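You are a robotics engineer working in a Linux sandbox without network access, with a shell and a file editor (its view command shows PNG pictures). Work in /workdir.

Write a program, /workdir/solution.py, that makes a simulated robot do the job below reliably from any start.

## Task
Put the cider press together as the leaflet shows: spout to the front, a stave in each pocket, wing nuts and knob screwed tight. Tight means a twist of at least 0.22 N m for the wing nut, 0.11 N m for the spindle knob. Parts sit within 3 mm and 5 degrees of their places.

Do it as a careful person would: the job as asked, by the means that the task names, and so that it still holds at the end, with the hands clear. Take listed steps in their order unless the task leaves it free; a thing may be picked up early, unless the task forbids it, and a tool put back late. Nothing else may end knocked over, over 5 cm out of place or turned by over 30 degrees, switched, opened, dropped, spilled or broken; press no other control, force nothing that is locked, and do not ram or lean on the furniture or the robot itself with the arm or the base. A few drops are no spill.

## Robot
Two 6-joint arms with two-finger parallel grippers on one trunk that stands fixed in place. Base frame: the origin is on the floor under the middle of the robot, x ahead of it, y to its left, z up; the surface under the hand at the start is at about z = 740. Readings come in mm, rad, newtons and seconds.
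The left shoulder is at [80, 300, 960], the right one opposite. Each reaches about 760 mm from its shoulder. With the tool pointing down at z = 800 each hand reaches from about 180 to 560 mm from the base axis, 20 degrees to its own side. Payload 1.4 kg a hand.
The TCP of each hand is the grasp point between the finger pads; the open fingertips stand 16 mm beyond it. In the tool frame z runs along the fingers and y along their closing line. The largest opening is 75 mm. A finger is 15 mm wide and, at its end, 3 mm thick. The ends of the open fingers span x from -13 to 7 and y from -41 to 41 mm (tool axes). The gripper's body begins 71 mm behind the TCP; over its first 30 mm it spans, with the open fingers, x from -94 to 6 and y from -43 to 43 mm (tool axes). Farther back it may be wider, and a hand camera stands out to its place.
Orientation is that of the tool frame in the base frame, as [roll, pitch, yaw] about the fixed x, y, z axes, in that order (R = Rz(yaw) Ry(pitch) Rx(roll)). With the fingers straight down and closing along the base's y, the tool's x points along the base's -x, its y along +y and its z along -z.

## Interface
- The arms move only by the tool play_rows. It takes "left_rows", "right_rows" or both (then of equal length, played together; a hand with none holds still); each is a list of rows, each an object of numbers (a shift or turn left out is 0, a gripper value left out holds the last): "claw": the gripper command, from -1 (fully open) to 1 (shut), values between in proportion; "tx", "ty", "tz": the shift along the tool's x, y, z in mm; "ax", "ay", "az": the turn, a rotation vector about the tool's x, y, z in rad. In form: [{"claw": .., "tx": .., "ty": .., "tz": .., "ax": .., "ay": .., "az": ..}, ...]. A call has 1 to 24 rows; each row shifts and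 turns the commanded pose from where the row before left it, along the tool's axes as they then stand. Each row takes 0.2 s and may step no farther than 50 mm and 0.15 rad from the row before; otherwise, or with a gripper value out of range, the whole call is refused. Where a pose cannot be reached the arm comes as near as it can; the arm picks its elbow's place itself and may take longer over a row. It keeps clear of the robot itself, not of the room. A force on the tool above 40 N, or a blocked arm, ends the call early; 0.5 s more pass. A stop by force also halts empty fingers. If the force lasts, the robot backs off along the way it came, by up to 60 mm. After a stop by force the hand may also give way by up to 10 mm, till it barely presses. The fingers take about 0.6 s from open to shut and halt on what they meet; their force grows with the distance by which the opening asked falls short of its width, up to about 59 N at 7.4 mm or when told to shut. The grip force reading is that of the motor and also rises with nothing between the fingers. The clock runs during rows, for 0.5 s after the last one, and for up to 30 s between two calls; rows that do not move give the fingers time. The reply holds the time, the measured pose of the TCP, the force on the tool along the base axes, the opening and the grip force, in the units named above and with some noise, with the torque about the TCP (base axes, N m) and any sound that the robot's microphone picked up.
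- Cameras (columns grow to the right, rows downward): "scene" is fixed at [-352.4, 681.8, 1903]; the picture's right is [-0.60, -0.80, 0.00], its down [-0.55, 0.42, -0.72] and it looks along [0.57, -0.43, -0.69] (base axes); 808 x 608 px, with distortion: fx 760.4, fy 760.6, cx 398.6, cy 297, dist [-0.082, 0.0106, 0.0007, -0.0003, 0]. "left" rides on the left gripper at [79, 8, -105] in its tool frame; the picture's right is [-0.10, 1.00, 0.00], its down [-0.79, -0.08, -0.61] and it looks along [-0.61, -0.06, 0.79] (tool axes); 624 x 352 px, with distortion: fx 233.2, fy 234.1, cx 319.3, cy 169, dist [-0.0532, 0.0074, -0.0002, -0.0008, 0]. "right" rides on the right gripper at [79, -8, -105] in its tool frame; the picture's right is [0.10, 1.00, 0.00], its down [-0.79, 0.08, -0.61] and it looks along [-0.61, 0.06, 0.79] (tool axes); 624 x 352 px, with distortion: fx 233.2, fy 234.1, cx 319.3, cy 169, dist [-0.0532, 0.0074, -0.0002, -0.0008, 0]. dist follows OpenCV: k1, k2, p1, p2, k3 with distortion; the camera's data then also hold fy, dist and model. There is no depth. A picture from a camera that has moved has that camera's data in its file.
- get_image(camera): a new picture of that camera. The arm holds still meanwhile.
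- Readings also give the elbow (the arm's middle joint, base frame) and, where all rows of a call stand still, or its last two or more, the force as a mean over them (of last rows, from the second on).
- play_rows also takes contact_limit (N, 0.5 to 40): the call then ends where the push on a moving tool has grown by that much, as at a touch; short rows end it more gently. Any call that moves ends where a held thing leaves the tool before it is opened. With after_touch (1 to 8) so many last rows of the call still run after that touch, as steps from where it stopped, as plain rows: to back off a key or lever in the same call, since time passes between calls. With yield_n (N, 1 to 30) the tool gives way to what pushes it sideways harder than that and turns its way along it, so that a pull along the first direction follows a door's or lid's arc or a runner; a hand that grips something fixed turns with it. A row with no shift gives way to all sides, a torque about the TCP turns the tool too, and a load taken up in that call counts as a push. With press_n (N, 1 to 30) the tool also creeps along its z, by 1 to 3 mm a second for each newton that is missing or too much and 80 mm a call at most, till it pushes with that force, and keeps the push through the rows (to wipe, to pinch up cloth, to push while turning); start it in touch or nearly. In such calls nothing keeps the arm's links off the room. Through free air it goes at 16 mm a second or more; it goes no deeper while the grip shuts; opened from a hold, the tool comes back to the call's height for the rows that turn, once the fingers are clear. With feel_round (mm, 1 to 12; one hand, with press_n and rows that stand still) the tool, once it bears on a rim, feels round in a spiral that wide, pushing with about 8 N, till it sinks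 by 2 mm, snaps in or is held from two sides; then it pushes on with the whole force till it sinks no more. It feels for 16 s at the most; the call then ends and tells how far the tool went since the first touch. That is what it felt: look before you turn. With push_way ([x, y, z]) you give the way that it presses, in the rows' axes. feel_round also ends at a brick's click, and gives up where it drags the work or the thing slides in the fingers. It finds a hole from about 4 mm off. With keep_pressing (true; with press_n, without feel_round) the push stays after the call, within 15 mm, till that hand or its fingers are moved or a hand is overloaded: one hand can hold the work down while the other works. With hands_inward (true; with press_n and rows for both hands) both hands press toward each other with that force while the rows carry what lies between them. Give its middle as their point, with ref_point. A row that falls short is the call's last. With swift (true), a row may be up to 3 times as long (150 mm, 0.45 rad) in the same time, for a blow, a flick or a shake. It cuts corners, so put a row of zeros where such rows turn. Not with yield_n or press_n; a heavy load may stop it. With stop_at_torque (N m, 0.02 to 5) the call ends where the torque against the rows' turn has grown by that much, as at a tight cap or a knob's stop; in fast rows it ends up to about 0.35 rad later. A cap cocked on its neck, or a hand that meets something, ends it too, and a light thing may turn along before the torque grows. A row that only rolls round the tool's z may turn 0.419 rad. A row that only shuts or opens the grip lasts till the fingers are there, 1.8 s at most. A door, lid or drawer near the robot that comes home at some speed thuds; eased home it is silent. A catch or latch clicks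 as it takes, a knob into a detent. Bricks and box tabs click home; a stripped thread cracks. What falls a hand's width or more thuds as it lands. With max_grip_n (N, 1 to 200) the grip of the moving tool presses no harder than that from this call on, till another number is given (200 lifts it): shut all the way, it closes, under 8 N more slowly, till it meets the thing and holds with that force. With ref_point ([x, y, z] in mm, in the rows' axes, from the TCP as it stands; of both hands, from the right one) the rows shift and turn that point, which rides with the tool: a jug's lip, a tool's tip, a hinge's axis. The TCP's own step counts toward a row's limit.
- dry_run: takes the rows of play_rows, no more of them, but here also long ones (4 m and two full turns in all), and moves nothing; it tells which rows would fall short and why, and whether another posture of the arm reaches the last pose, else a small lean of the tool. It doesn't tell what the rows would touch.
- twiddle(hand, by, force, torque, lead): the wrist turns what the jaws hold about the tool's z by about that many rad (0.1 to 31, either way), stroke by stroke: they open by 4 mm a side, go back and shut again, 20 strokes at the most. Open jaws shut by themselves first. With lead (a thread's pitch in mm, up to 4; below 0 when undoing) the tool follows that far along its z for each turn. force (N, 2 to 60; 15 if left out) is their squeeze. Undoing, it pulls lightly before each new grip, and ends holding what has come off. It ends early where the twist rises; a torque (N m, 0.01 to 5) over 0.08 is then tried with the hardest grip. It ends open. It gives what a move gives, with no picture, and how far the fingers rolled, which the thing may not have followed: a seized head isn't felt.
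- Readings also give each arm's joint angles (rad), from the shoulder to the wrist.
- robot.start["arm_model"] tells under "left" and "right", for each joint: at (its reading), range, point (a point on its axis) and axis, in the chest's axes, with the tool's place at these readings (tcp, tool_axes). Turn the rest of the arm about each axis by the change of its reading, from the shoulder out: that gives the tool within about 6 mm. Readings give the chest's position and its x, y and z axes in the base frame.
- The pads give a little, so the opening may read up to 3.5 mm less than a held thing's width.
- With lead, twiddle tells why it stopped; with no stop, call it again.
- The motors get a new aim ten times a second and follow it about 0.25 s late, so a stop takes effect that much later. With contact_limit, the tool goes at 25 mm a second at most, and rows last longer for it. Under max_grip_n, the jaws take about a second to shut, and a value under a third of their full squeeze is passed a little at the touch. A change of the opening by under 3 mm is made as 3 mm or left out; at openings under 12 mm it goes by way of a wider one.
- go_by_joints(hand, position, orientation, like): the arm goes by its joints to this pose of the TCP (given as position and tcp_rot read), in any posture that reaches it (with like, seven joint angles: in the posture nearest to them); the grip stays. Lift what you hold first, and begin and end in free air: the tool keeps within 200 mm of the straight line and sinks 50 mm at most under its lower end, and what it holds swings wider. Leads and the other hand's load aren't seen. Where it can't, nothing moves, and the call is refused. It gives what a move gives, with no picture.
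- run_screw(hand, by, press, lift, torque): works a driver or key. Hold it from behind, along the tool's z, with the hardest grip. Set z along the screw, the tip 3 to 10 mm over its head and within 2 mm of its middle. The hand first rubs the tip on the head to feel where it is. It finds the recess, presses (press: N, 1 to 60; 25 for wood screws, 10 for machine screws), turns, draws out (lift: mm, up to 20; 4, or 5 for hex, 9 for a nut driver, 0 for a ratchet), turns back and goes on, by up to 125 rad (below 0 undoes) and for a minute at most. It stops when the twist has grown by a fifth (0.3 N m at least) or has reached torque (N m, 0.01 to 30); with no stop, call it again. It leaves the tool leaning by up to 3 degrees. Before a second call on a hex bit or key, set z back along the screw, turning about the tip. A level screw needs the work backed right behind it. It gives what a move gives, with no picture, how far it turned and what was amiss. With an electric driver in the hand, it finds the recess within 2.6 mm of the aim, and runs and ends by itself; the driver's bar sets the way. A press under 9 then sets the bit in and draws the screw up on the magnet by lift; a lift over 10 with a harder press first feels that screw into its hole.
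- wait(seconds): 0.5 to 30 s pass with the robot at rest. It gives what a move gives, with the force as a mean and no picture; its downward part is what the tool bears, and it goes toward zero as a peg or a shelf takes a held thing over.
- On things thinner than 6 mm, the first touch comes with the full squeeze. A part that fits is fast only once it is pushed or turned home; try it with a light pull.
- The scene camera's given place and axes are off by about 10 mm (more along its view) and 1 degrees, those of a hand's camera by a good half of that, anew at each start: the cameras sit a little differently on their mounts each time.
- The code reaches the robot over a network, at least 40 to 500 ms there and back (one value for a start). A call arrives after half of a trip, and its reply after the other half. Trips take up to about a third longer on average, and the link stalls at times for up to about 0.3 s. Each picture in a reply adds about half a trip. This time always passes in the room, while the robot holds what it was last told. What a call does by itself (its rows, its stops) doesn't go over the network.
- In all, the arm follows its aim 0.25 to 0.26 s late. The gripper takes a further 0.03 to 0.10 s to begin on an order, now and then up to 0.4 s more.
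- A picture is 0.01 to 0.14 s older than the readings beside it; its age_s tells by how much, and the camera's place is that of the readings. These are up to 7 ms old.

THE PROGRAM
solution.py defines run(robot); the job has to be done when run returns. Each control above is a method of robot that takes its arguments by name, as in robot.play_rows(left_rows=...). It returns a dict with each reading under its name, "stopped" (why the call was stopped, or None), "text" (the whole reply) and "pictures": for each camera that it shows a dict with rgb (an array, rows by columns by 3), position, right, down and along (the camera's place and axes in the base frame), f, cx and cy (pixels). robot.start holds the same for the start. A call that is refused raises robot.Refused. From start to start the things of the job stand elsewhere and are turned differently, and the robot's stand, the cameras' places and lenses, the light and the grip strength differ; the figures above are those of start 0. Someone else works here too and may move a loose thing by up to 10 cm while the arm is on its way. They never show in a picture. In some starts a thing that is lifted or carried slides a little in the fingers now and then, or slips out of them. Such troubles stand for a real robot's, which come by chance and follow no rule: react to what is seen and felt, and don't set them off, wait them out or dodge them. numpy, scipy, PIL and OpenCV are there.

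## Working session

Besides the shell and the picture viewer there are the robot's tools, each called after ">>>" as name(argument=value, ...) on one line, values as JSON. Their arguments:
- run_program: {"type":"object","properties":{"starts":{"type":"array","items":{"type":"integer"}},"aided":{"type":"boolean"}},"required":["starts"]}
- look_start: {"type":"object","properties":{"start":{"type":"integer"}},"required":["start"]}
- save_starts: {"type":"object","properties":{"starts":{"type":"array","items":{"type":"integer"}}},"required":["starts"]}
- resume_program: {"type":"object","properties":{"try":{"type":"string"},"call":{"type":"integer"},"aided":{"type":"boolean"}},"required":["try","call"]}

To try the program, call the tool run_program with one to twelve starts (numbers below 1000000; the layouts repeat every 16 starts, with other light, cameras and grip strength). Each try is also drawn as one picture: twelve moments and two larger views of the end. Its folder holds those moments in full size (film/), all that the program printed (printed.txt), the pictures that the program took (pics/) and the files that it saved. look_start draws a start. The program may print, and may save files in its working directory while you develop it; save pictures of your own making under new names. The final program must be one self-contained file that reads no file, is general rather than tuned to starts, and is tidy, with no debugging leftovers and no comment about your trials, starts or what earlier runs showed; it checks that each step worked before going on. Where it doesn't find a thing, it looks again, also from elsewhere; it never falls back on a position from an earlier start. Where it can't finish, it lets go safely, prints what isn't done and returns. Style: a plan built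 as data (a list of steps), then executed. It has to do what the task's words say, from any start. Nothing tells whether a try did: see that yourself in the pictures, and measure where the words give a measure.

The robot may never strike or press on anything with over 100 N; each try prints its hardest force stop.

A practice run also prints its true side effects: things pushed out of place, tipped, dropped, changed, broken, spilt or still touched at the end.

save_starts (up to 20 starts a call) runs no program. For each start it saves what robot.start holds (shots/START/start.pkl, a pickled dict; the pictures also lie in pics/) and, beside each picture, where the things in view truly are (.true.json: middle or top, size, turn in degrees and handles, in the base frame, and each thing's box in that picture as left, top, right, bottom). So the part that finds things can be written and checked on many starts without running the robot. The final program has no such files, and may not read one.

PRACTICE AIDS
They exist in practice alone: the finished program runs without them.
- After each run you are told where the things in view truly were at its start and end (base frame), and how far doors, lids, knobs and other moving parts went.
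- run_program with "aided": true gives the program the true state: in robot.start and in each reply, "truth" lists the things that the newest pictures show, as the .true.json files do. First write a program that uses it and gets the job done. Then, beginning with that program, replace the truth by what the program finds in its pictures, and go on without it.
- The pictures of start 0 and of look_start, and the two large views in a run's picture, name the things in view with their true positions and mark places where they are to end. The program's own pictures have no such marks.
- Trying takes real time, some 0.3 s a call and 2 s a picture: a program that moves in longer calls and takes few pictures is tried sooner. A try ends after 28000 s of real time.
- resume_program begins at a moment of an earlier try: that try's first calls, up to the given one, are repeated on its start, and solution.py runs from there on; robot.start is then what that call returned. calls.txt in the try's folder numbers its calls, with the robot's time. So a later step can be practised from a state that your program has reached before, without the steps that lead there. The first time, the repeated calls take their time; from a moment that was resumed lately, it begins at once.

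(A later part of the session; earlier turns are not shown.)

View /workdir/view/knobs.png

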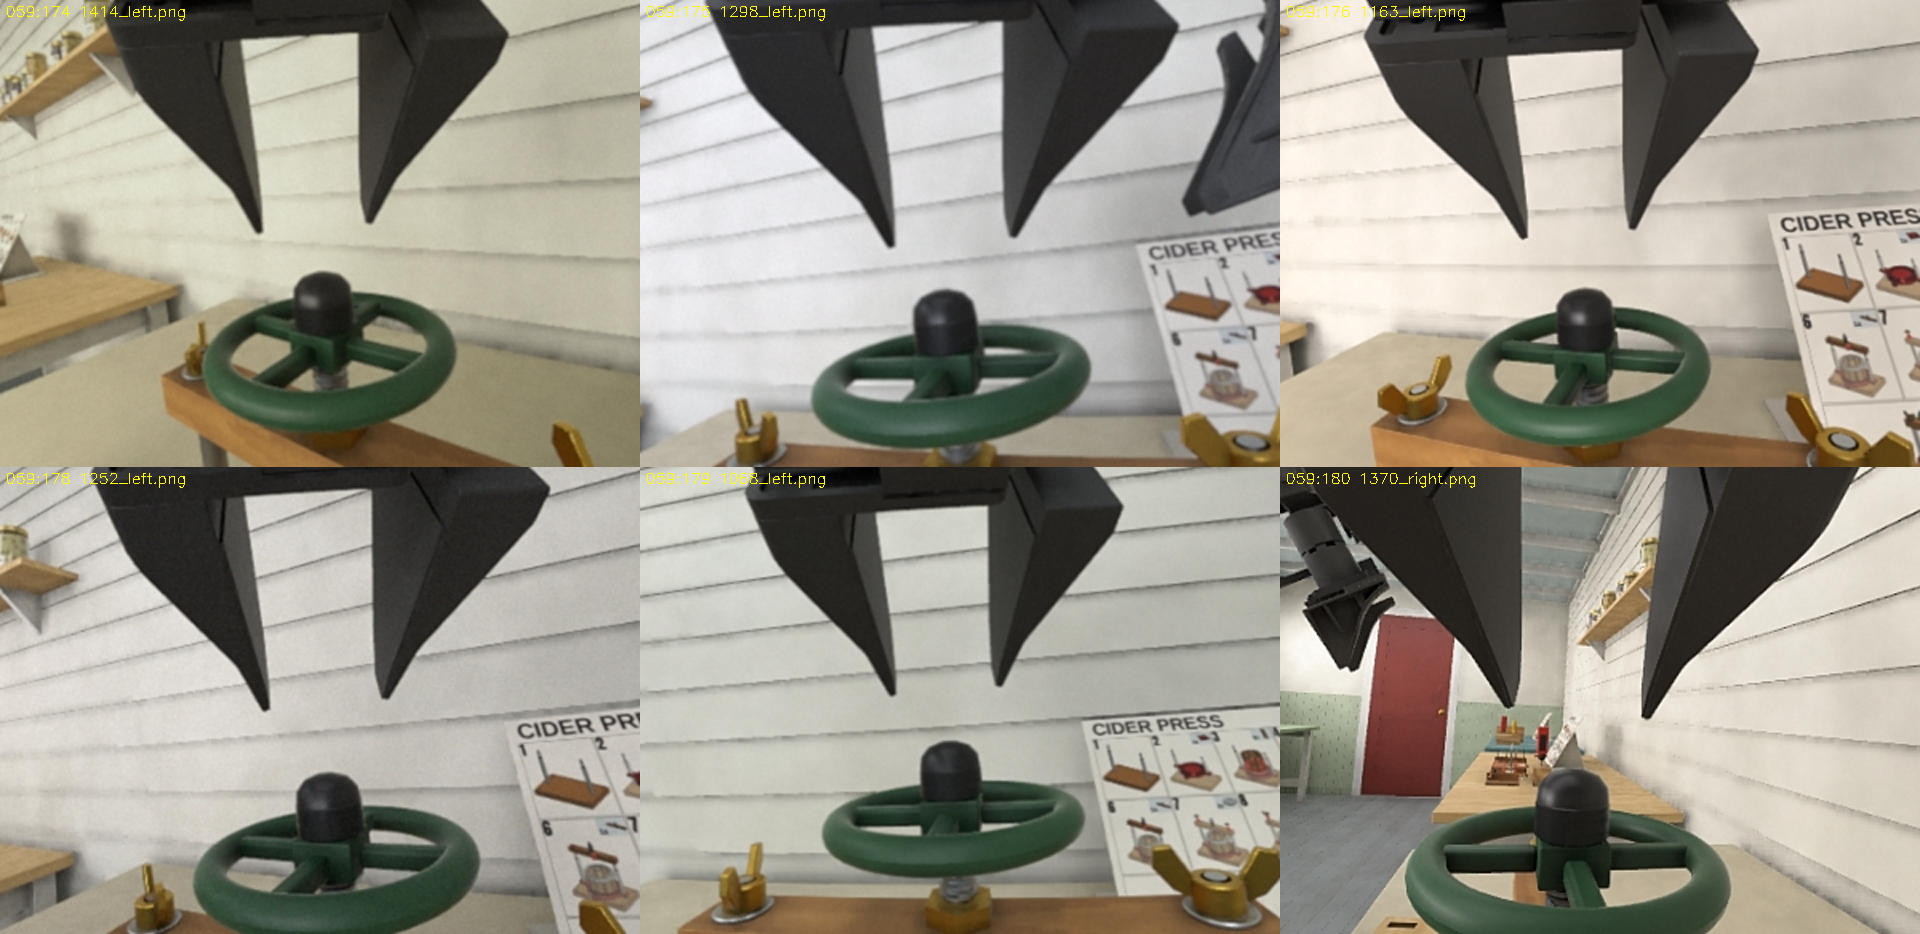

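View /workdir/view/nuts.png

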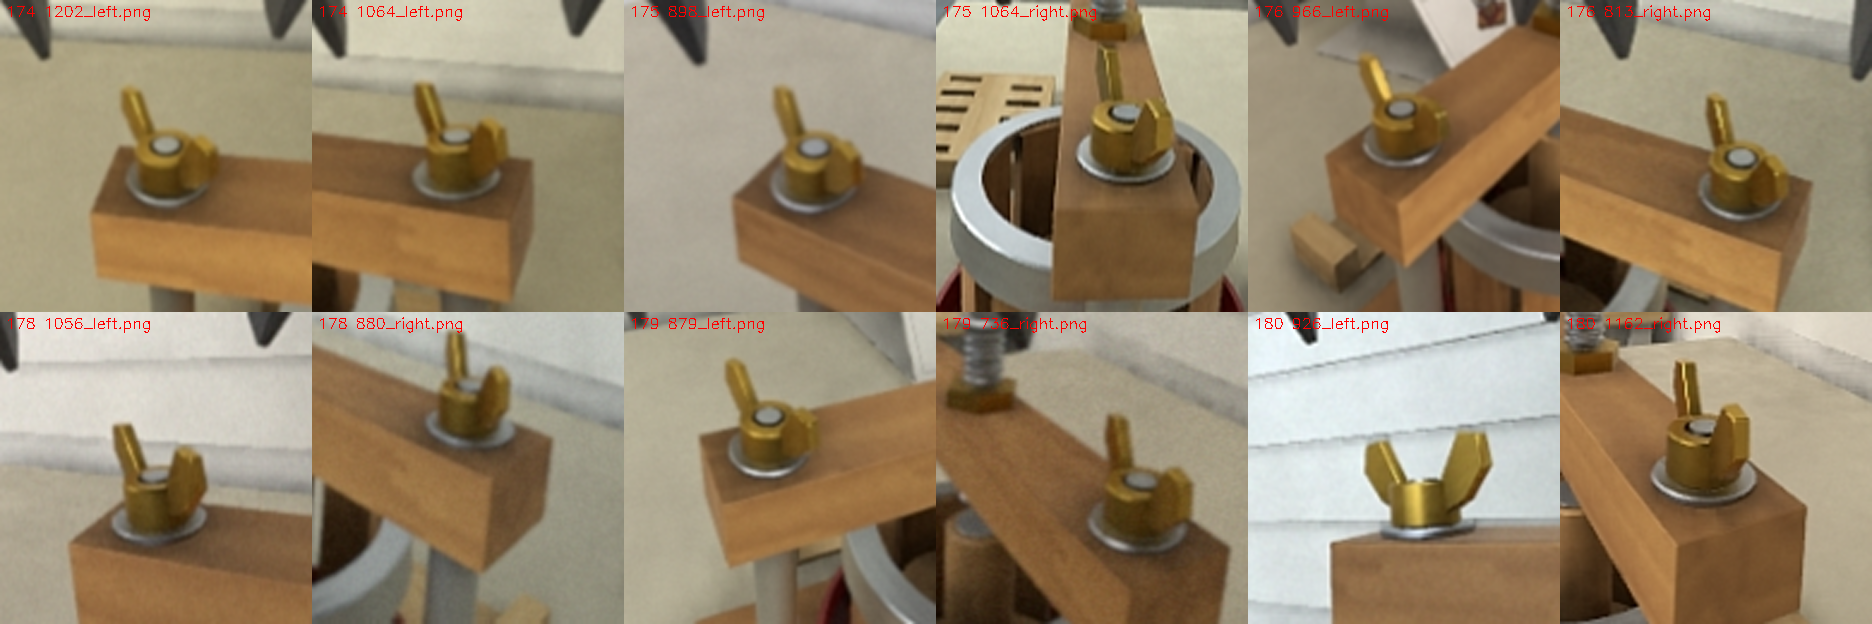

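```bash
cd /workdir; cat src/i_grips.py src/j_plan.py
```

```text
# ---------------------------------------------------------------- grips and room

# The tool's pose in a thing's frame as the fingers close and once the pads have squared the thing, its width there,
# the opening before and after, a rating, within how many degrees the pads square it (0 if they do not), whether
# it keeps still enough in them to be seated, and how much lower the fingertips go to bear on the table as they close.
Grip = collections.namedtuple("Grip", "pose settled width opening cost square firm dip", defaults=(0.0,))
PAD = np.array([-2.0, 0.0, 8.0])
ALONG, ACROSS, ALL_ROUND = (0, PI), (PI / 2, -PI / 2), degrees(0, 345, 15)
FAR, ARM_MARGIN = 40.0, 12.0


def pinches(point, headings, width, spare, cost=0.0, tilts=(-20, 75), back=0.0, poses=(np.eye(4),), square=0.0,
            firm=True, leans=(0,), ahead=0.0):
    """Grips with the pads on a point, or that far back or ahead of it, at every tilt about the closing line.

    Leaning ones meet the thing's faces at an angle and turn it as they close, which gives some more reach.
    """
    grips = []
    for pose, heading, lean in itertools.product(poses, headings, leans):
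        for tilt in degrees(*tilts, 5 if firm and not lean else 10):
            tools = (pose @ stand(*point, heading) @ turn(0, np.array([lean * DEG, 0])) @ tool_pose((0, 0, 0), 0, tilt)
                     @ shift(*-PAD - (ahead, 0, back)))
            grips.append(Grip(*tools, width, width + spare + abs(lean) / 4,
                              cost + min(abs(tilt - 0.3), 1) + (6 + abs(lean) / 4 if lean else 0), square, firm))
    return grips


def hand_points(opening):
    """Points on the fingers and the gripper's body, for one opening or many, and the room each point needs."""
    fingers, body = finger_points(0.0), GRIPPER_BODY.cloud(13)
    points = np.r_[fingers, body]
    apart = np.r_[np.sign(np.arange(len(fingers)) // 2 % 2 - 0.5), np.zeros(len(body))][:, None] * (0, 0.5, 0)
    return points + np.asarray(opening)[..., None, None] * apart, np.interp(points[:, 2], (-62, -10), (5, 0.5))


def yoke_grips():
    half, fine = turn(2, np.array(ALONG)), degrees(0, 352.5, 7.5)
    for y in (0, 35, 65, 90):
        yield from pinches((0, y, 33), ACROSS, 33.6, 14, (y / 30) ** 2, poses=half[:1 + (y > 0)], square=0.5)
    for y in (-85, -60, -32, 32, 60, 85):
        sides = [shift(6.5 * side, y, 31) @ turn(1, side * PI / 2) @ turn(2, PI / 2) for side in (-1, 1)]
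        yield from pinches((0, 0, 0), ALONG, 25.5, 14, 2 + (y / 30) ** 2, (-20, 60), poses=sides, square=0.7,
                           firm=abs(y) < 70, leans=(0, -15, 15, -30, 30))
    for z in (53, 55):
        yield from pinches((0, 0, z), degrees(0, 300, 60), 26.8, 14, 1.5 * (z - 51), (10, 75))
    yield from pinches((0, 0, 55), degrees(30, 330, 60), 30.6, 12, 5, (10, 75), firm=False)
    yield from pinches((0, 0, 91), ALONG + ACROSS, 9.6, 14, 4, (10, 110), 3)
    yield from pinches((0, 0, 78), fine, 22, 14, 6, (20, 90), firm=False)
    yield from pinches((0, 0, 98), fine, 7.4, 14, 7, (20, 90), 1, firm=False)


def wheel_grips():
    rim = turn(2, ALL_ROUND)
    for z, tilts in ((7, (0, 30)), (8, (35, 65))):
        yield from pinches((23, 0, z), ALONG, 7, 11, 0.5, tilts, 4, rim[::6], 1.5)
        yield from pinches((29, 0, z), ALONG, 7, 11, 1.5, tilts, 4, rim[::6], 1.5)
        yield from pinches((0, 0, z + 1), degrees(45, 315, 90), 33.4, 9, 0, tilts, 3)
        yield from pinches((48, 0, z), ACROSS, 11.5, 11, 5, tilts, 4, rim, firm=False)


def table_grips(kind, pose):
    """Grips with the fingertips sliding on the table: on a washer, or on the wings of a nut that lies level."""
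    floor = apply(pose, SHAPES[kind].points)[:, 2].min()
    if floor < TABLE + 4 and kind == "washer":
        height, headings, width = 1, ALL_ROUND, 25
    elif floor < TABLE + 4 and kind == "nut" and lean_of(pose) > 0.7 and abs(pose[2, 0]) < 0.17:
        height, headings, width = 17, np.add(ACROSS, math.atan2(pose[1, 0], pose[0, 0])), 45
    else:
        return []
    spot, grips = np.r_[(pose @ shift(z=height))[:2, 3], max(floor, TABLE) + 1.6], []
    for heading, tilt in itertools.product(headings, degrees(-30, 40, 5)):
        tool = inv(pose) @ tool_pose(spot, heading, tilt) @ shift(-np.clip(20 * tilt, -4, 4), 0, -FINGERTIP)
        grips.append(Grip(tool, tool, width, width + 11, 3 + 2 * abs(tilt), 0.0, True, 3.0))
    return grips


@functools.lru_cache(None)
def grips_on(kind):
    """Every way to hold a kind of thing that keeps the rest of the hand off it."""
    rim, half = turn(2, ALL_ROUND), turn(2, np.array(ALONG))
    grips = {
        "pan": lambda: pinches((78.5, 0, 15), ACROSS, 3, 11, 0, (-20, 55), 0, turn(2, degrees(0, 350, 10)), 1.5),
        "stave": lambda: [*pinches((0, 0, 87), ACROSS, 10, 12, square=0.35),
                          *pinches((0, 0, 88), ALONG, 32, 9, 1, square=0.6),
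                          *pinches((0, 0, 93), ACROSS, 10, 8, 2, back=3, square=0.35),
                          *pinches((0, 0, 94), ALONG, 32, 6, 3, back=3, square=0.6),
                          *pinches((0, 0, 98.5), ALONG, 32, 7, 5, (20, 75), 3, square=0.6),
                          *pinches((0, 7, 93), ACROSS, 10, 8, 2.5, back=3, poses=half, square=0.35)],
        "hoop": lambda: pinches((60.2, 0, 17), ACROSS, 13.7, 9, 0, (0, 55), poses=rim),
        "plate": lambda: [*pinches((0, 0, 88), ALL_ROUND, 29.6, 14, 0, (0, 70)),
                          *pinches((0, 0, 93), degrees(0, 352.5, 7.5), 29.6, 14, 3, (70, 80), 3),
                          *pinches((0, 0, 96), degrees(0, 352.5, 7.5), 29.6, 14, 4, (83, 83), 3)],
        "yoke": yoke_grips,
        "washer": lambda: [*pinches((0, 0, 1), ALL_ROUND, 25, 9, 0, (0, 60), 4),
                           *pinches((0, 0, 1), degrees(0, 355, 5), 25, 9, 4, (10, 45), 5.5, ahead=4)],
        "nut": lambda: [*pinches((0, 0, 12), ALONG, 18.8, 10),
                        *pinches((0, 0, 17), ACROSS, 45, 12, 1.5, (-110, 110), 3.5),
                        *table_grips("nut", shift(z=TABLE) @ LYING["nut"]),
                        *pinches((0, 0, 7.5), ACROSS, 10, 12, 4, (-40, 40), 4, firm=False,
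                                 poses=half @ shift(z=5) @ turn(2, PI / 2) @ turn(1, PI / 2))],
        "wheel": wheel_grips,
        "knob": lambda: [*pinches((0, 0, 12), ALL_ROUND, 26, 12, 0, (0, 70)),
                         *pinches((0, 0, 7), ALL_ROUND, 26, 12, 4, (80, 150), firm=False)]}[kind]()
    kept = []
    for grip in grips:
        (shut, _), (wide, need) = hand_points(grip.width), hand_points(grip.opening)
        stem = LIMBS[5].cloud(13) - WRIST_TO_TCP
        checks = (grip.settled, shut, -3.5), (grip.pose, wide, need), (grip.pose, stem, 6), (grip.settled, stem, 6)
        if all((SHAPES[kind].distances(apply(tool, points)) > room).all() for tool, points, room in checks):
            kept.append(grip)
    return kept


def way_out(tools):
    """The direction in which open fingers leave a thing: backward and up, square to the closing line."""
    closing = tools[..., :3, 1]
    return unit(UP - closing * closing[..., 2:] - tools[..., :3, 2])


class Room:
    """What one arm has to keep clear of: the furniture, the things, the robot itself."""

    def __init__(self, belief, hand, without=(), other_arm=True, more=()):
        self.belief, self.hand = belief, hand
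        (front, back), (right, left) = belief.table
        furniture = [((front - 25, back), (right, left + 25), (TABLE - 100, TABLE)),
                     ((back, back + 200), (right, left), (TABLE, 2000)),
                     ((0, back), (right - 200, right), (TABLE, 2000))]
        items = [(boxes("table", ranges), np.eye(4)) for ranges in furniture] + [(TRUNK, np.eye(4)), *more]
        items += [(shape_of(name), belief.pose(name)) for name in belief.things()
                  if name not in without and belief.parent[name] != hand]
        arm = arm_shapes(belief.arm(OTHER[hand])[0], belief.opening[OTHER[hand]]) if other_arm else []
        self.items = []
        for group, margin in ((items, 0), (arm, ARM_MARGIN)):
            for shape, pose in group:
                corners, around = apply(pose, shape.points), FAR + margin
                self.items.append((shape, inv(pose), corners.min(0) - around, corners.max(0) + around, margin))

    def distances(self, points):
        """How far each point is from everything, up to FAR."""
        flat = points.reshape(-1, 3)
        out, (x, y, z) = np.full(len(flat), FAR), np.ascontiguousarray(flat.T)
        for shape, back, low, high, margin in self.items:
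            near = np.flatnonzero((z < high[2]) & (y > low[1]) & (y < high[1]) & (x > low[0]) & (x < high[0])
                                  & (z > low[2]))
            if len(near):
                out[near] = np.minimum(out[near], shape.distances(apply(back, flat[near])) - margin)
        return out.reshape(points.shape[:-1])

    def clearance(self, tools, opening, held=None):
        """The room left round the arm, and round the points of a held thing, with the tool at each pose."""
        frames = self.belief.links_at(self.hand, self.belief.joints_to_read(self.hand, tools))
        points, need = hand_points(opening)
        parts = [(apply(tools, points), need), (apply(tools, LIMBS[5].cloud(13) - WRIST_TO_TCP), 4),
                 (apply(frames[3], LIMBS[3].cloud(22)), 10), (apply(frames[2], LIMBS[2].cloud(28)), 12)]
        if held is not None:
            parts.append((apply(tools, held), 2))
        return np.min([(self.distances(points) - need).min(-1) for points, need in parts], 0)


def arm_shapes(frames, opening):
    return [(gripper_shape(round(opening), 2.0), frames[-1])] + [(shape, frames[link]) for link, shape in LIMBS.items()]
# ---------------------------------------------------------------- planning transfers

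# Where a thing is let go: on what, its pose there, the height from which it comes straight down to that pose,
# how far it then still falls, how far it must be turnable in the grip, a rating, and whether that is its seat.
Place = collections.namedtuple("Place", "parent pose rise drop twist cost final", defaults=(0.0, 0.0, 0.0, False))
Transfer = collections.namedtuple("Transfer", "hand grip place cost")
LEAST_ROOM = 0.05
BACK_OFF = 50.0
REGRASP_COST = 9.0
# Farther ahead than this, a thing is hard to get at once the press stands before it.
EASY_REACH = 635.0
# The torque (N m) that the wrist bears with ease; under much more it lags so far that the arm counts as blocked.
WRIST_LOAD = 0.8
# How things may be set down on the table on their way, besides upright; a nut on its wings, where it cannot roll.
LYING = {"nut": shift(0, 8, 13.4) @ turn(0, 123 * DEG), "yoke": shift(-31, 0, 17) @ turn(1, PI / 2),
         "stave": shift(-50, 0, 5) @ turn(1, PI / 2), "knob": shift(-11, 0, 13) @ turn(1, PI / 2)}
# Where a fingertip hooks into a ring: how far from its middle, and how high.
HOOKS = {"hoop": (34, 9), "wheel": (31, 4)}


def lift_for(belief, name):
    """How far a thing has to go straight up to be clear of all the others."""
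    room, heights = Room(belief, "left", [name], False), np.arange(20, 230, 8)
    points = apply(belief.pose(name), shape_of(name).cloud()) + heights[:, None, None] * UP
    return float(heights[(room.distances(points).min(1) > 6).argmax()])


def spare_places(belief, name, shun=None, apart=100):
    """Free places, about so far apart, where a thing can be set down and taken anew; if need be away from a point.

    They are on the table; the yoke also has its cradle, the wheel the empty rack, and a nut the top of the yoke.
    """
    shape, room, here = shape_of(name), Room(belief, "left", [name], False), belief.pose(name)
    (front, back), (right, left) = belief.table
    rests = [np.eye(4)] if kind_of(name) != "stave" else []
    if kind_of(name) in LYING and (lean_of(here) > 0.7 or not rests):
        rests.append(LYING[kind_of(name)])
    xs = np.arange(front + np.clip(12 + 0.8 * shape.radius, 38, 60), min(back - 60, 700), 20)
    spots = np.array([(x, y, TABLE) for x in xs for y in np.arange(max(right + 80, -560), min(left - 80, 560), 20)])
    room.items = room.items[4:]
    free = room.distances(spots[:, None] + [(r * math.cos(a), r * math.sin(a), 10) for a in degrees(0, 330, 30)
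                                            for r in (0, 0.25 * shape.radius, 0.5 * shape.radius + 20)]).min(1)
    worth = free - 0.1 * np.abs(spots[:, 0] - 380) - 0.02 * np.abs(spots[:, 1]) + 15 * (spots[:, 0] == xs[0])
    worth[free < 5] = -np.inf
    places = []
    while len(places) < 2.2e6 * len(rests) / apart ** 2 and worth.max() > -np.inf:
        spot = spots[worth.argmax()]
        worth[np.linalg.norm(spots - spot, axis=1) < apart] = -np.inf
        for rest, yaw in itertools.product(rests, degrees(0, 340, 20)):
            pose = stand(*spot, yaw) @ rest
            points = apply(pose, shape.cloud(12))
            clear = room.distances(points).min()
            away = shun is None or np.linalg.norm(points - shun, axis=1).min() > 170
            if clear > 10 and away and points[:, 0].min() > front + 8:
                places.append(Place(None, pose, 25.0, cost=(FAR - clear) / 12 + length(spot - here[:3, 3]) / 400))
    if name == "yoke" and "cradle" in belief.local:
        places = [place._replace(cost=place.cost + 4) for place in places]
        far = max(belief.pose("cradle")[0, 3] - EASY_REACH, 0)
        places += [Place("cradle", stand(0, 0, 9.2, yaw), 30.0, cost=far / 2) for yaw in ALONG]
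    if name in NUTS and belief.parent.get("yoke") == "base" and shun is None:
        places += [Place("yoke", stand(0, y, YOKE_TOP, yaw), 25.0, cost=4) for y in (-48, 48) for yaw in ALL_ROUND[:12]]
    if name == "wheel" and "rack" in belief.local and not belief.children("rack"):
        places += [Place("rack", stand(0, y, 25.5, yaw), 25.0, cost=1.5)
                   for y in (-25, 25) for yaw in degrees(0, 345, 15)]
    return places


def find_hook(belief, name):
    """A hand, a pose of its shut fingers just inside a ring's near rim, and the pull that brings the ring nearer."""
    pose, shape, (radius, height), best = belief.pose(name), shape_of(name), HOOKS[kind_of(name)], []
    for hand in HANDS:
        room, toward = Room(belief, hand, [name], False), shoulder(hand) - pose[:3, 3]
        for aside, far in itertools.product(degrees(-50, 50, 10), (90, 60)):
            spot = stand(*pose[:3, 3], math.atan2(toward[1], toward[0]) + aside)
            pull = far * spot[:3, 0]
            swept = apply(pose, shape.cloud()) + np.linspace(0.2, 1, 5)[:, None, None] * pull + 5 * UP
            if room.distances(swept).min() < 4:
                continue
            tips = np.array([spot @ tool_pose((radius - inset, 0, height), PI, tilt) @ turn(2, roll)
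                             for inset in (0, 6) for tilt in degrees(25, 50, 5) for roll in (0, *ACROSS)])
            tools = tips @ shift(z=-FINGERTIP)
            stations = np.array([tools, moved(tools, 25 * UP), moved(tools, pull)])
            reach = joint_room(belief.joints_to_read(hand, stations)).min(0) - LEAST_ROOM
            past = shape.distances(apply(inv(pose) @ tools, finger_points(0.0)).reshape(-1, 3)).reshape(len(tools), -1)
            clear = np.minimum(room.clearance(stations, 0).min(0), past.min(1) - 2)
            best += [(far / 30 - abs(aside) + min(clear[k], 2) + min(10 * reach[k], 1.5) - 4 * tools[k, 2, 2], hand,
                      tools[k], pull) for k in np.flatnonzero((reach > 0) & (clear > 0))]
    return max(best, key=lambda item: item[0])[1:] if best else None


class Transfers:
    """The search for a hand and a grip that take a thing to one of its places, by way of others if need be."""

    def __init__(self, belief, name, goals, more=(), failed=(), held=None, without=(), lift=None, leeway=0.0):
        self.belief, self.name, self.goals, self.held, self.failed = belief, name, list(goals), held, failed
        self.leeway = leeway
        self.grips = grips_on(kind_of(name)) + table_grips(kind_of(name), belief.pose(name))
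        self.rooms = [Room(belief, hand, [name, *without], False, more) for hand in HANDS]
        self.places = [Place(None, belief.pose(name), lift_for(belief, name) if lift is None else lift)]

    def stations(self, places, grips):
        """The tool's poses at places with grips (arrays that broadcast): shut on the thing, and open."""
        rise, twist = (np.array([getattr(p, field) for p in places.flat]).reshape(places.shape)
                       for field in ("rise", "twist"))
        poses = np.array([(self.belief.pose(p.parent) @ p.pose) for p in places.flat]).reshape(places.shape + (4, 4))
        tools = poses @ grips
        shut = [tools, moved(tools, rise[..., None] * UP), moved(tools, rise[..., None] * UP / 2)]
        if twist.any():
            tools = poses @ turn(2, -twist) @ grips
            shut.append(tools)
        return poses, shut, [moved(tools, far * way_out(tools)) for far in (BACK_OFF, 0, 10, 25)]

    def leeways(self):
        """How much less room than usual will do for each grip: the one that already holds the thing has more."""
        return np.r_[np.zeros(len(self.grips) - 1), 1.5 * (self.held is not None)] + self.leeway

    def rough_costs(self, places):
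        """The cost of each hand and grip at each place, from reach alone."""
        closing, settled = np.array([g[:2] for g in self.grips]).transpose(1, 0, 2, 3)
        costs, leeway = [], self.leeways()
        for place in places:
            poses, shut, wide = self.stations(as_array([place]), settled if costs else closing)
            tools = np.array(shut[:2] + shut[3:] + wide[:1])
            camera = apply(shut[0], np.array([(98.0, 0, -90)]))[:, 0]
            low = (camera[:, 2] < TABLE - leeway) & (camera[:, 0] > self.belief.table[0, 0])
            joints = [self.belief.joints_to_read(hand, tools) for hand in HANDS]
            room = joint_room(np.array(joints)).min(1)
            spare = np.array([self.belief.spare_reach(hand, each[0]) for hand, each in zip(HANDS, joints)])
            strain = 4 * np.maximum(1 - room / 0.3, 0) ** 2 + (4 + 8 * place.final) * np.maximum(1 - spare / 9, 0) ** 2
            centre = apply(poses[0], shape_of(self.name).middle * UP * 0.8)
            levers = np.array([wrist_lever(hand, each[0], centre) for hand, each in zip(HANDS, joints)])
            strain += 80 * np.maximum(WEIGHTS[kind_of(self.name)] * levers / 1000 - WRIST_LOAD, 0)
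            firm = np.array([grip.firm or not place.final for grip in self.grips])
            fit = (room > np.maximum(LEAST_ROOM - leeway / 40, 0.005)) & ~low & firm
            costs.append(np.where(fit, strain + place.cost + [g.cost / 2 + 0.05 for g in self.grips], np.inf).ravel())
        return np.array(costs)

    def clearances(self, rows, columns):
        """The room that a hand and grip (by column) have at a place (by row), coming and going."""
        out = np.zeros(len(rows))
        for side, room in enumerate(self.rooms):
            own = np.flatnonzero(columns // len(self.grips) == side)
            if len(own):
                grips = [self.grips[k % len(self.grips)] for k in columns[own]]
                holds = np.array([grip.settled if row else grip.pose for grip, row in zip(grips, rows[own])])
                poses, shut, wide = self.stations(as_array(self.places)[rows[own]], holds)
                width, opening = np.array([(g.width, g.opening) for g in grips]).T
                points, need = hand_points(opening)
                near = apply(np.linalg.inv(poses) @ np.array(wide[2:]), points)
                past = shape_of(self.name).distances(near.reshape(-1, 3)).reshape(near.shape[:-1]) - need
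                past[:, [grip is self.grips[-1] and self.held is not None for grip in grips]] = np.inf
                out[own] = np.min([room.clearance(np.array(shut), width).min(0), 3 * past.min((0, 2)),
                                   room.clearance(np.array(wide), opening).min(0)], 0)
        return out

    def search(self, vias=()):
        """The first transfer of the cheapest chain, or None.  Room is checked only where a chain would need it."""
        holder = self.belief.parent[self.name]
        if holder in HANDS:
            self.grips = self.grips * bool(vias) + [self.held._replace(settled=inv(self.belief.local[self.name]))]
        self.places = self.places[:1] + self.goals + list(vias)
        costs, rows = self.rough_costs(self.places), np.arange(len(self.places))
        costs[1 + len(self.goals):] += REGRASP_COST / 2
        checked, goals = np.isinf(costs), (rows > 0) & (rows <= len(self.goals))
        if holder in HANDS:
            costs[0], checked[0] = np.inf, True
            costs[0, (HANDS.index(holder) + 1) * len(self.grips) - 1] = 0.1
        for hand, grip, place in self.failed:
            gaps = np.array([gap(grip.pose, other.pose) for other in self.grips])
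            alike = np.flatnonzero((gaps < (15, 0.2)).all(1)) + HANDS.index(hand) * len(self.grips)
            where = [0] if place is None else [
                row for row, other in enumerate(self.places)
                if row and other.parent == place.parent and gap(place.pose, other.pose)[0] < 9]
            costs[np.ix_(np.array(where, int), alike)] += 6
        for attempt in range(150):
            weights = costs + 0.1 * attempt * ~checked
            (come, come_grips), (go, go_grips) = chain_costs(weights, rows == 0), chain_costs(weights, goals)
            if np.isinf(go[0]):
                return None
            chain, row = [], 0
            while not goals[row]:
                column = (weights[row] + go_grips).argmin()
                chain += [(row, column), ((weights[:, column] + go).argmin(), column)]
                row = chain[-1][0]
            if all(checked[entry] for entry in chain):
                side, k = divmod(chain[0][1], len(self.grips))
                return Transfer(HANDS[side], self.grips[k], self.places[chain[1][0]], go[0])
            through = weights + np.minimum(come[:, None] + go_grips, go[:, None] + come_grips)
            through[checked] = np.inf
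            picks = {entry for entry in chain if not checked[entry]}
            for part in (rows[:1], rows[goals], rows[1 + len(self.goals):]):
                flat = through[part].ravel()
                near = np.flatnonzero(flat < go[0] + 3)
                picks |= {(part[k // costs.shape[1]], k % costs.shape[1]) for k in near[np.argsort(flat[near])[:40]]}
            entries = tuple(np.array(list(picks)).T)
            clear = np.maximum(self.clearances(*entries) + self.leeways()[entries[1] % len(self.grips)], 1e-9)
            costs[entries] += np.where(clear > 1e-9, 4 / (1 + clear) + 1.5 * np.maximum(1 - clear / 10, 0), np.inf)
            checked[entries] = True
        return None


def chain_costs(weights, ends):
    """The cheapest chain of places (rows) and grips (columns) from each place and each grip to one of the ends."""
    places = np.where(ends, 0.0, np.inf)
    for _ in range(4):
        grips = (weights + places[:, None]).min(0)
        places = np.minimum(places, (weights + grips).min(1))
    return places, grips


def as_array(items):
    out = np.empty(len(items), object)
    for k, item in enumerate(items):
        out[k] = item
    return out
```

```bash
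cd /workdir; sed -n 95,282p src/q_job.py; cat dev/replay.py
```

```text
    def fit(self, step):
        """Bring a step's thing to its seat unless it is there, screw it down if need be, and see that it sits right."""
        belief, name = self.belief, self.choose(step)
        self.clear_way(step, name)
        free, seats = self.free_seats[step.name], self.next_seats(step)
        above = step.entry + 1 if step.name in THREADED else 2.5
        if belief.parent[name] in HANDS or seat_under(belief, name, step, seats, above) is None:
            later_seats = seat_places(step._replace(drops=step.drops[:1]), free[len(seats):])
            self.bring(name, seat_places(step, seats), later_seats)
        if seat_under(belief, name, step, seats, above) is None:
            self.inspect(name)
        if (seat := seat_under(belief, name, step, seats, above)) is None:
            raise Mishap(f"the {name} does not sit right")
        belief.hang(name, step.on)
        if step.torque:
            self.at_work = name
            self.screw_down(name, seat, step.torque)
            if seat_under(belief, name, step, [seat]) is None:
                raise Mishap(f"the {name} is tight above its seat")
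        if step.name in THREADED and not step.torque:
            self.started.append((name, seat))
        else:
            sits, play = seat @ turn(2, yaw_of(inv(seat) @ belief.local[name])), 3 if name in CENTRED else 0.8
            belief.loosen(name, spread(max(gap(sits, belief.local[name])[0] - 2, 0), 0))
            belief.pin(name, step.on, sits, spread((play, play, 0.4), (2, 2, 90)))
        free[:] = [other for other in free if other is not seat]
        self.seated.append(name)

    def true_up(self, name):
        """See that a seated part is near the middle of its play; while it is not, take it and slide it there."""
        belief, tried = self.belief, []
        for attempt in range(5):
            try:
                belief.loosen(name, JOGGED)
                for safe in (0.7, 1):
                    if self.inspect(name, 4 * JOGGED, steep=True) and strays(belief, name) < safe + attempt / 20:
                        return
                place = Place(belief.parent[name], middle_of_play(belief, name), 0.0, final=True)
                found = Transfers(belief, name, [place], failed=tried, without=STAVES, lift=0.0).search()
                if found is None or attempt == 4:
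                    break
                tried.append((found.hand, found.grip, None))
                opening = found.grip.opening + 4 + 2 * min(gap(belief.local[name], place.pose)[0], 4)
                self.adjust(name, found.hand, found.grip._replace(firm=False, opening=opening))
            except (Mishap, self.robot.Refused) as mishap:
                self.say(mishap)
                self.get_clear()
        self.say(f"the {name} may be off its place")

    def adjust(self, name, hand, grip):
        """Take hold of a seated part and slide it to the middle of its play without lifting it."""
        belief = self.belief
        self.grasp(name, hand, grip, STAVES)
        for _ in range(2):
            belief.loosen(name, JOGGED)
            self.look(hand, name)
            hold = inv(belief.pose(hand)) @ belief.pose(name)
            belief.local[name] = middle_of_play(belief, name)
            self.slide(hand, belief.pose(name) @ inv(hold), hold[:3, 3], WEIGHTS[name])
        self.steer(hand, belief.pose(hand), push=NO_PUSH)
        self.release(hand)
        self.back_off(hand)

    def clear_way(self, step, name):
        """Move aside any loose part that lies where this step's thing is to come down."""
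        belief = self.belief
        way = np.concatenate([apply(belief.pose(step.on) @ seat @ shift(z=z), shape_of(name).cloud())
                              for seat in step.seats for z in range(0, 60, 10)])
        for other in belief.things():
            if other in PARTS and other not in (name, *self.seated) and belief.parent[other] is None:
                if shape_of(other).distances(apply(inv(belief.pose(other)), way)).min() < 15:
                    self.bring(other, spare_places(belief, other, belief.middle(step.on), 70))

    def bring(self, name, goals, vias=()):
        """Take a thing to one of some places, by way of the table or some others if one grip will not do."""
        belief, self.at_work = self.belief, name
        for _ in range(10):
            held, transfer = self.grips.get(belief.parent[name]), self.find_transfer(name, goals, vias)
            if transfer is None and not held and self.open_up(name, goals):
                continue
            if (transfer := transfer or self.find_transfer(name, goals, vias, LEEWAY)) is None:
                if held:
                    self.set_aside(name)
                self.misses[name] += 1
                raise Mishap(f"no grip takes the {name} to its place")
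            self.failed.append((transfer.hand, transfer.grip, transfer.place if held else None))
            if held:
                self.put(name, transfer.place)
            else:
                self.fetch(name, transfer.hand, transfer.grip)
            self.failed.pop()
            if held and any(transfer.place is goal for goal in goals):
                return
        raise Mishap(f"the {name} does not get to its place")

    def find_transfer(self, name, goals, vias, leeway=0.0):
        """The first transfer of a way to the goals; spare places are sought only if the direct way is poor."""
        belief = self.belief
        transfers = functools.partial(Transfers, belief, name, goals, failed=self.failed, leeway=leeway,
                                      held=self.grips.get(belief.parent[name]))
        found = transfers().search()
        for apart, good in SPARE_ROUNDS:
            if found is None or found.cost > good:
                found = transfers().search([*vias, *spare_places(belief, name, apart=apart)]) or found
        return found

    def set_aside(self, name):
        """Set a held thing down anywhere on the table; the answer says whether there is a place for it."""
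        belief = self.belief
        found = Transfers(belief, name, spare_places(belief, name, apart=55), failed=self.failed, leeway=LEEWAY,
                          held=self.grips[belief.parent[name]]._replace(firm=False)).search()
        if found:
            self.failed.append((found.hand, found.grip, found.place))
            self.put(name, found.place)
        return found is not None

    def open_up(self, name, goals):
        """No grip will do: move aside a loose part that is in the hand's way, or pull the thing nearer, if possible."""
        belief = self.belief
        near = {other: length(belief.middle(other) - belief.middle(name)) - shape_of(other).radius
                for other in belief.children(None) if other in PARTS and other != name}
        for other in sorted((other for other in near if near[other] < 120), key=near.get):
            if Transfers(belief, name, goals, without=[other]).search(spare_places(belief, name)):
                self.bring(other, spare_places(belief, other, belief.middle(name)))
                self.at_work = name
                return True
        if hook := kind_of(name) in HOOKS and find_hook(belief, name):
            self.drag(name, *hook)
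            if not self.inspect(name):
                self.find(name)
        return bool(hook)

    def recover(self, name):
        """After a mishap: get clear, and see where the thing at work is now.

        One that the hand has twice running failed to get at is sought anew, even if it seems from afar to be there.
        """
        belief = self.belief
        if (hand := belief.parent.get(name)) in HANDS:
            self.steer(hand, moved(belief.pose(hand), lift_for(belief, name) * UP), 8)
            self.see_hold(name, hand)
            return
        self.get_clear()
        if self.misses[name] > 1:
            self.misses[name] = 0
            self.find(name, 5)
        elif belief.is_lost(name) or not self.inspect(name):
            self.find(name)

    def get_clear(self):
        """Open fingers that have shut in vain, and draw back a hand that is close to something."""
        belief = self.belief
        for hand in HANDS:
            if hand in self.grips:
                self.release(hand)
            if Room(belief, hand, (), False).clearance(belief.pose(hand)[None], belief.opening[hand])[0] < 8:
                self.back_off(hand)

    def withdraw(self):
        """Set down whatever is still held, and take both hands well away."""
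        for hand in HANDS:
            for name in self.belief.children(hand):
                try:
                    self.bring(name, spare_places(self.belief, name))
                except (Mishap, self.robot.Refused):
                    self.steer(hand, moved(self.belief.pose(hand), -300 * UP), contact_limit=10)
                    self.play(hand, [self.aim[hand]], FULL_OPENING)
                    self.belief.forget(name)
                    self.back_off(hand)
        for hand in HANDS:
            if not self.go(hand, REST[hand]):
                self.back_off(hand)


def run(robot):
    job, left = Job(robot), list(PLAN)
    try:
        job.survey()
        while left:
            job.do(left[0])
            left.pop(0)
        job.say("the press is put together")
    except Exception as trouble:
        job.say(f"giving up ({trouble!r}); not done: {', '.join(step.name for step in left)}")
    try:
        job.withdraw()
    except (Mishap, robot.Refused) as mishap:
        job.say(f"the hands may not be clear: {mishap}")
"""Offline replay of a self-contained run's pictures."""
import sys,glob,json,pickle
sys.path.insert(0,'/workdir/dev')
import harness
from harness import *
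import viz
viz.__dict__.update({k:v for k,v in S.__dict__.items() if not k.startswith('__') and k not in ('draw',)})
class Replay:
    def __init__(s,run):
        s.d='/workdir/runs/'+run.replace(':','_start');s.start=pickle.load(open('/workdir/shots/%s/start.pkl'%run.split(':')[1],'rb'))
        s.job=Job(s);s.B=s.job.belief;s.reply=dict(s.start)
        s.mount={}
        for h in HANDS:
            p=s.start['pictures'][h];s.mount[h]=inv(tool_read(s.start,h))@s.campose(p)
    def campose(s,p):
        a,_,b=np.linalg.svd(np.c_[p['right'],p['down'],p['along']]);return frame(a@b,p['position'])
    def put(s,h,T,w=75.):
        s.reply[h+'_position']=T[:3,3];s.reply[h+'_tcp_rot']=Rotation.from_matrix(T[:3,:3]).as_euler('xyz');s.reply[h+'_grip_width']=w;s.B.read(s.reply)
    def view(s,n,w=75.):
        f=glob.glob(s.d+'/pics/%03d_*.png'%n)[0];cam=f.split('_')[-1][:-4];j=json.load(open(f[:-3]+'json'));j['rgb']=cv2.imread(f)[...,::-1]
        if cam in HANDS: s.put(cam,s.campose(j)@inv(s.mount[cam]),w)
        return View(s.B,cam,j)
    def survey(s):
        job,B=s.job,s.B
        for h in HANDS: View(B,h,s.start['pictures'][h]).fit_mount(h);s.put(h,links(h,PARKED[h])[-1])
        ns=[n for n in sorted({int(f.split('/')[-1].split('_')[0]) for f in glob.glob(s.d+'/pics/*.png')}) if n][:8]
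        sc=s.view(ns[0]);sc.learn_tint();sc.find_table();views=[job.seek_missing(sc)]
        for k,n in enumerate(ns[1:7]):
            v=s.view(n)
            if k<2:v.learn_tint()
            v.correct(most=8);views.append(job.seek_missing(v))
        sc=s.view(ns[7]);sc.correct(most=8)
        for name in SOUGHT[1:]: job.seek(name,[*views,sc])
        B.table=B.pose('base')[:2,3:]+TABLE_ROUND_BASE
    def seat(s,upto):
        B=s.B;k=0
        for step in PLAN[:upto]:
            name=step.name
            seat=step.seats[0]
            if name=='stave': name,seat=STAVES[k],step.seats[k];k+=1
            B.add(name,step.on,seat,spread(1,1))
    def draw(s,v,label=''):
        back=inv(v.eye);im=viz.draw({n:(shape_of(n),back@s.B.pose(n)) for n in s.B.things()},v.picture,flip=False)
        cv2.putText(im,label,(5,16),0,.6,(255,0,0),2);return im
def say(name,v):
    f=v.fits[name];print('  ',v.camera,name,f.good,'sup %.2f seen %d sur %.0f'%(f.support,f.seen,f.surprise))
def show(ims,path='/workdir/view/a.png'):
    ims=[cv2.resize(i,(624,352)) for i in ims]
    while len(ims)%3: ims.append(ims[0]*0)
    cv2.imwrite(path,np.vstack([np.hstack(ims[k:k+3]) for k in range(0,len(ims),3)]))
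def tell(B,P,name='yoke'): return '%s yaw %.0f lean %.0f'%(apply(P,shape_of(name).middle).round(),yaw_of(P)/DEG,lean_of(P)/DEG)
```

```bash
cd /workdir; grep -n "def drag" -A32 src/o_handle.py; grep -n '"yoke"' src/e_parts.py; grep -n "LEEWAY =\|SPARE_ROUNDS =" src/*.py; sed -n 1,30p dev/harness.py; ls shots | tr '\n' ' '; ls runs/059_start177/pics/*.png | sed 's/.*\///' | awk -F_ '$1>480' | tr '\n' ' '; awk '{print $1,$2,$3,$4}' runs/059_start177/calls.txt | sed -n '470,520p' | cut -c1-80 | tr '\n' ';'
```

```text
100:    def drag(self, name, hand, tool, pull):
101-        """Pull a ring nearer with the shut fingers hooked inside its rim."""
102-        belief, hook = self.belief, inv(self.belief.pose(name)) @ tool
103-        self.make_way(hand, [tool, moved(tool, pull)], 0)
104-        self.travel(hand, belief.joints_to_read(hand, moved(tool, 25 * UP)), 0)
105-        self.sight(name, hand, True)
106-        self.steer(hand, belief.pose(name) @ hook, 8)
107-        self.steer(hand, moved(belief.pose(name) @ hook, pull), 8, push=NO_PUSH)
108-        belief.local[name] = moved(belief.local[name], pull * (1 - 10 / length(pull)))
109-        belief.loosen(name, spread((8, 8, 0), (0, 0, 15)))
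110-        self.steer(hand, moved(belief.pose(hand), 35 * UP - 8 * unit(pull)), 12)
111-
112-    def see_hold(self, name, camera, *others, odds=15.0):
113-        """See how a thing sits in the fingers; the answer says whether the camera made it out."""
114-        belief, hand = self.belief, self.belief.parent[name]
115-        pads, grip = belief.pose(hand) @ shift(*PAD), self.grips[hand]
116-        belief.loosen(name, spread((0.5, 0.05, 0.5), (0.1, 1, 0.1)) * give_of(name) ** 2, pads)
117-        if abs(belief.opening[hand] - grip.width) > 2:
118-            self.grips[hand], odds = grip._replace(width=belief.opening[hand], firm=False), 3.0
119-        view = self.look(camera, *others, skip=[name], most=2)
120-        slides = ((SLID, 1), (SLID_FAR, 1.5)) if camera == hand or shape_of(name).radius > 40 else ((SLID, 1),)
121-        return any(view.match(name, slack=belief.own_axes(name, slack, pads), odds=more * odds)
122-                   for slack, more in slides)
123-
124-    def check_hold(self, name, camera, *others, odds=15.0):
125-        """The same, where a hold that has changed much calls for a new plan."""
126-        hand = self.belief.parent[name]
127-        planned = self.grips[hand]
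128-        seen = self.see_hold(name, camera, *others, odds=odds)
129-        changed = np.greater(gap(inv(planned.settled), self.belief.local[name]), (15, 6 * DEG)).any()
130-        if planned.firm and (changed or not self.grips[hand].firm):
131-            raise Mishap(f"the {name} has shifted in the fingers")
132-        return seen
67:    "base": base_shape(), "pan": pan_shape(), "yoke": yoke_shape(), "wheel": wheel_shape(), "nut": nut_shape(),
86:PARTS = ("pan", *STAVES, "hoop", "plate", "yoke", *WASHERS, *NUTS, "wheel", "knob")
src/q_job.py:6:SPARE_ROUNDS = ((100, 14), (55, 45))
src/q_job.py:8:LEEWAY = 2.0
"""Development harness: logs calls, saves checkpoints, resumes."""
import resource,sys,os,glob,pickle,time,json,traceback,functools
sys.path.insert(0,'/workdir/dev')
import built as S
from built import *
np.set_printoptions(precision=1,suppress=True,linewidth=190)
cv2.setNumThreads(1)
class Spy:
    def __init__(s,robot,n=0):
        s.robot,s.start,s.n,s.Refused=robot,robot.start,n,robot.Refused;s.f=open('log.txt','w');s.t=time.time();s.job=None;s.pic=0
    def say(s,*a): print('%d|%.0fs'%(s.n,time.time()-s.t),*a,file=s.f,flush=True)
    def __getattr__(s,name):
        def call(**k):
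            r=getattr(s.robot,name)(**k);s.n+=1
            if name=='get_image':
                s.last=(k['camera'],r['pictures'][k['camera']],r.get('truth'))
            else:
                hs=[h for h in HANDS if h+'_rows' in k or k.get('hand')==h] or HANDS
                rows=k.get(hs[0]+'_rows',[]);extra={a:(np.round(b,2).tolist() if isinstance(b,(list,float)) else b) for a,b in k.items() if 'rows' not in a}
                notes=[l for l in r['text'].split('\n') if not l.startswith(('time_s','left_','right_','chest','stops so')) and 'joints allow' not in l]
                s.say('   ',name[:4],len(rows),extra or '',*[f"{h[0]} {np.array(r[h+'_position'])} F{np.array(r[h+'_wrist_force'])} T{r[h+'_ft_torque']} w{r[h+'_grip_width']}" for h in hs],*notes)
            return r
        return call
wrap_angle=S.wrap
def wrap_all(spy):
    def wrap(cls,name,before=None,after=None):
        f=getattr(cls,name);f=getattr(f,'orig',f)
        def g(self,*a,**k):
            if before:before(self,*a,**k)
            r=f(self,*a,**k)
0 1 10 100 101 102 103 107 11 110 111 12 13 14 15 16 168 17 18 19 2 20 21 22 23 24 25 26 27 28 29 3 30 31 32 33 34 35 36 37 38 39 4 40 41 42 43 44 45 46 47 48 49 5 50 51 52 53 54 55 6 7 8 9 99 484_left.png 487_left.png 495_right.png 499_left.png 501_left.png 503_left.png 508_right.png 510_right.png 516_right.png 518_right.png 526_right.png 528_left.png 533_left.png 535_left.png 538_left.png 545_left.png 555_right.png 559_right.png 562_right.png 565_right.png 568_left.png 570_right.png 573_left.png 575_right.png 577_right.png 580_left.png 582_right.png 584_left.png 590_scene.png 593_left.png 597_left.png 601_right.png 604_left.png 607_right.png 609_left.png 617_scene.png 622_right.png 624_right.png 628_right.png 632_left.png 634_right.png 636_left.png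 644_scene.png 649_right.png 651_right.png 654_right.png 657_left.png 659_right.png 661_left.png 668_scene.png 671_right.png 674_right.png 470 973.0 s play_rows;471 973.8 s play_rows;472 974.8 s play_rows;473 974.9 s get_image;474 976.4 s play_rows;475 976.5 s get_image;476 978.0 s play_rows;477 978.8 s play_rows;478 980.0 s play_rows;479 981.9 s play_rows;480 987.5 s play_rows;481 990.3 s play_rows;482 990.4 s get_image;483 996.6 s play_rows;484 996.7 s get_image;485 1003.2 s play_rows;486 1008.8 s play_rows;487 1012.6 s play_rows;488 1013.8 s play_rows;489 1013.9 s get_image;490 1016.4 s play_rows;491 1016.5 s get_image;492 1018.4 s play_rows;493 1019.6 s play_rows;494 1019.7 s get_image;495 1021.4 s play_rows;496 1022.4 s play_rows;497 1023.4 s play_rows;498 1024.4 s play_rows;499 1025.4 s play_rows;500 1026.4 s play_rows;501 1026.5 s get_image;502 1027.9 s play_rows;503 1028.9 s play_rows;504 1029.9 s play_rows;505 1030.9 s play_rows;506 1031.7 s play_rows;507 1032.5 s play_rows;508 1033.7 s play_rows;509 1035.5 s play_rows;510 1040.3 s play_rows;511 1040.3 s get_image;512 1047.1 s play_rows;513 1049.7 s play_rows;514 1049.8 s get_image;515 1069.9 s play_rows;516 1074.7 s play_rows;517 1074.8 s get_image;518 1081.4 s play_rows;519 1083.0 s play_rows;520 1083.1 s get_image;
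```

>>> save_starts(starts=[177])

```text
shots/177: start.pkl, pics/000_scene.true.json, pics/000_right.true.json, pics/000_left.true.json
```

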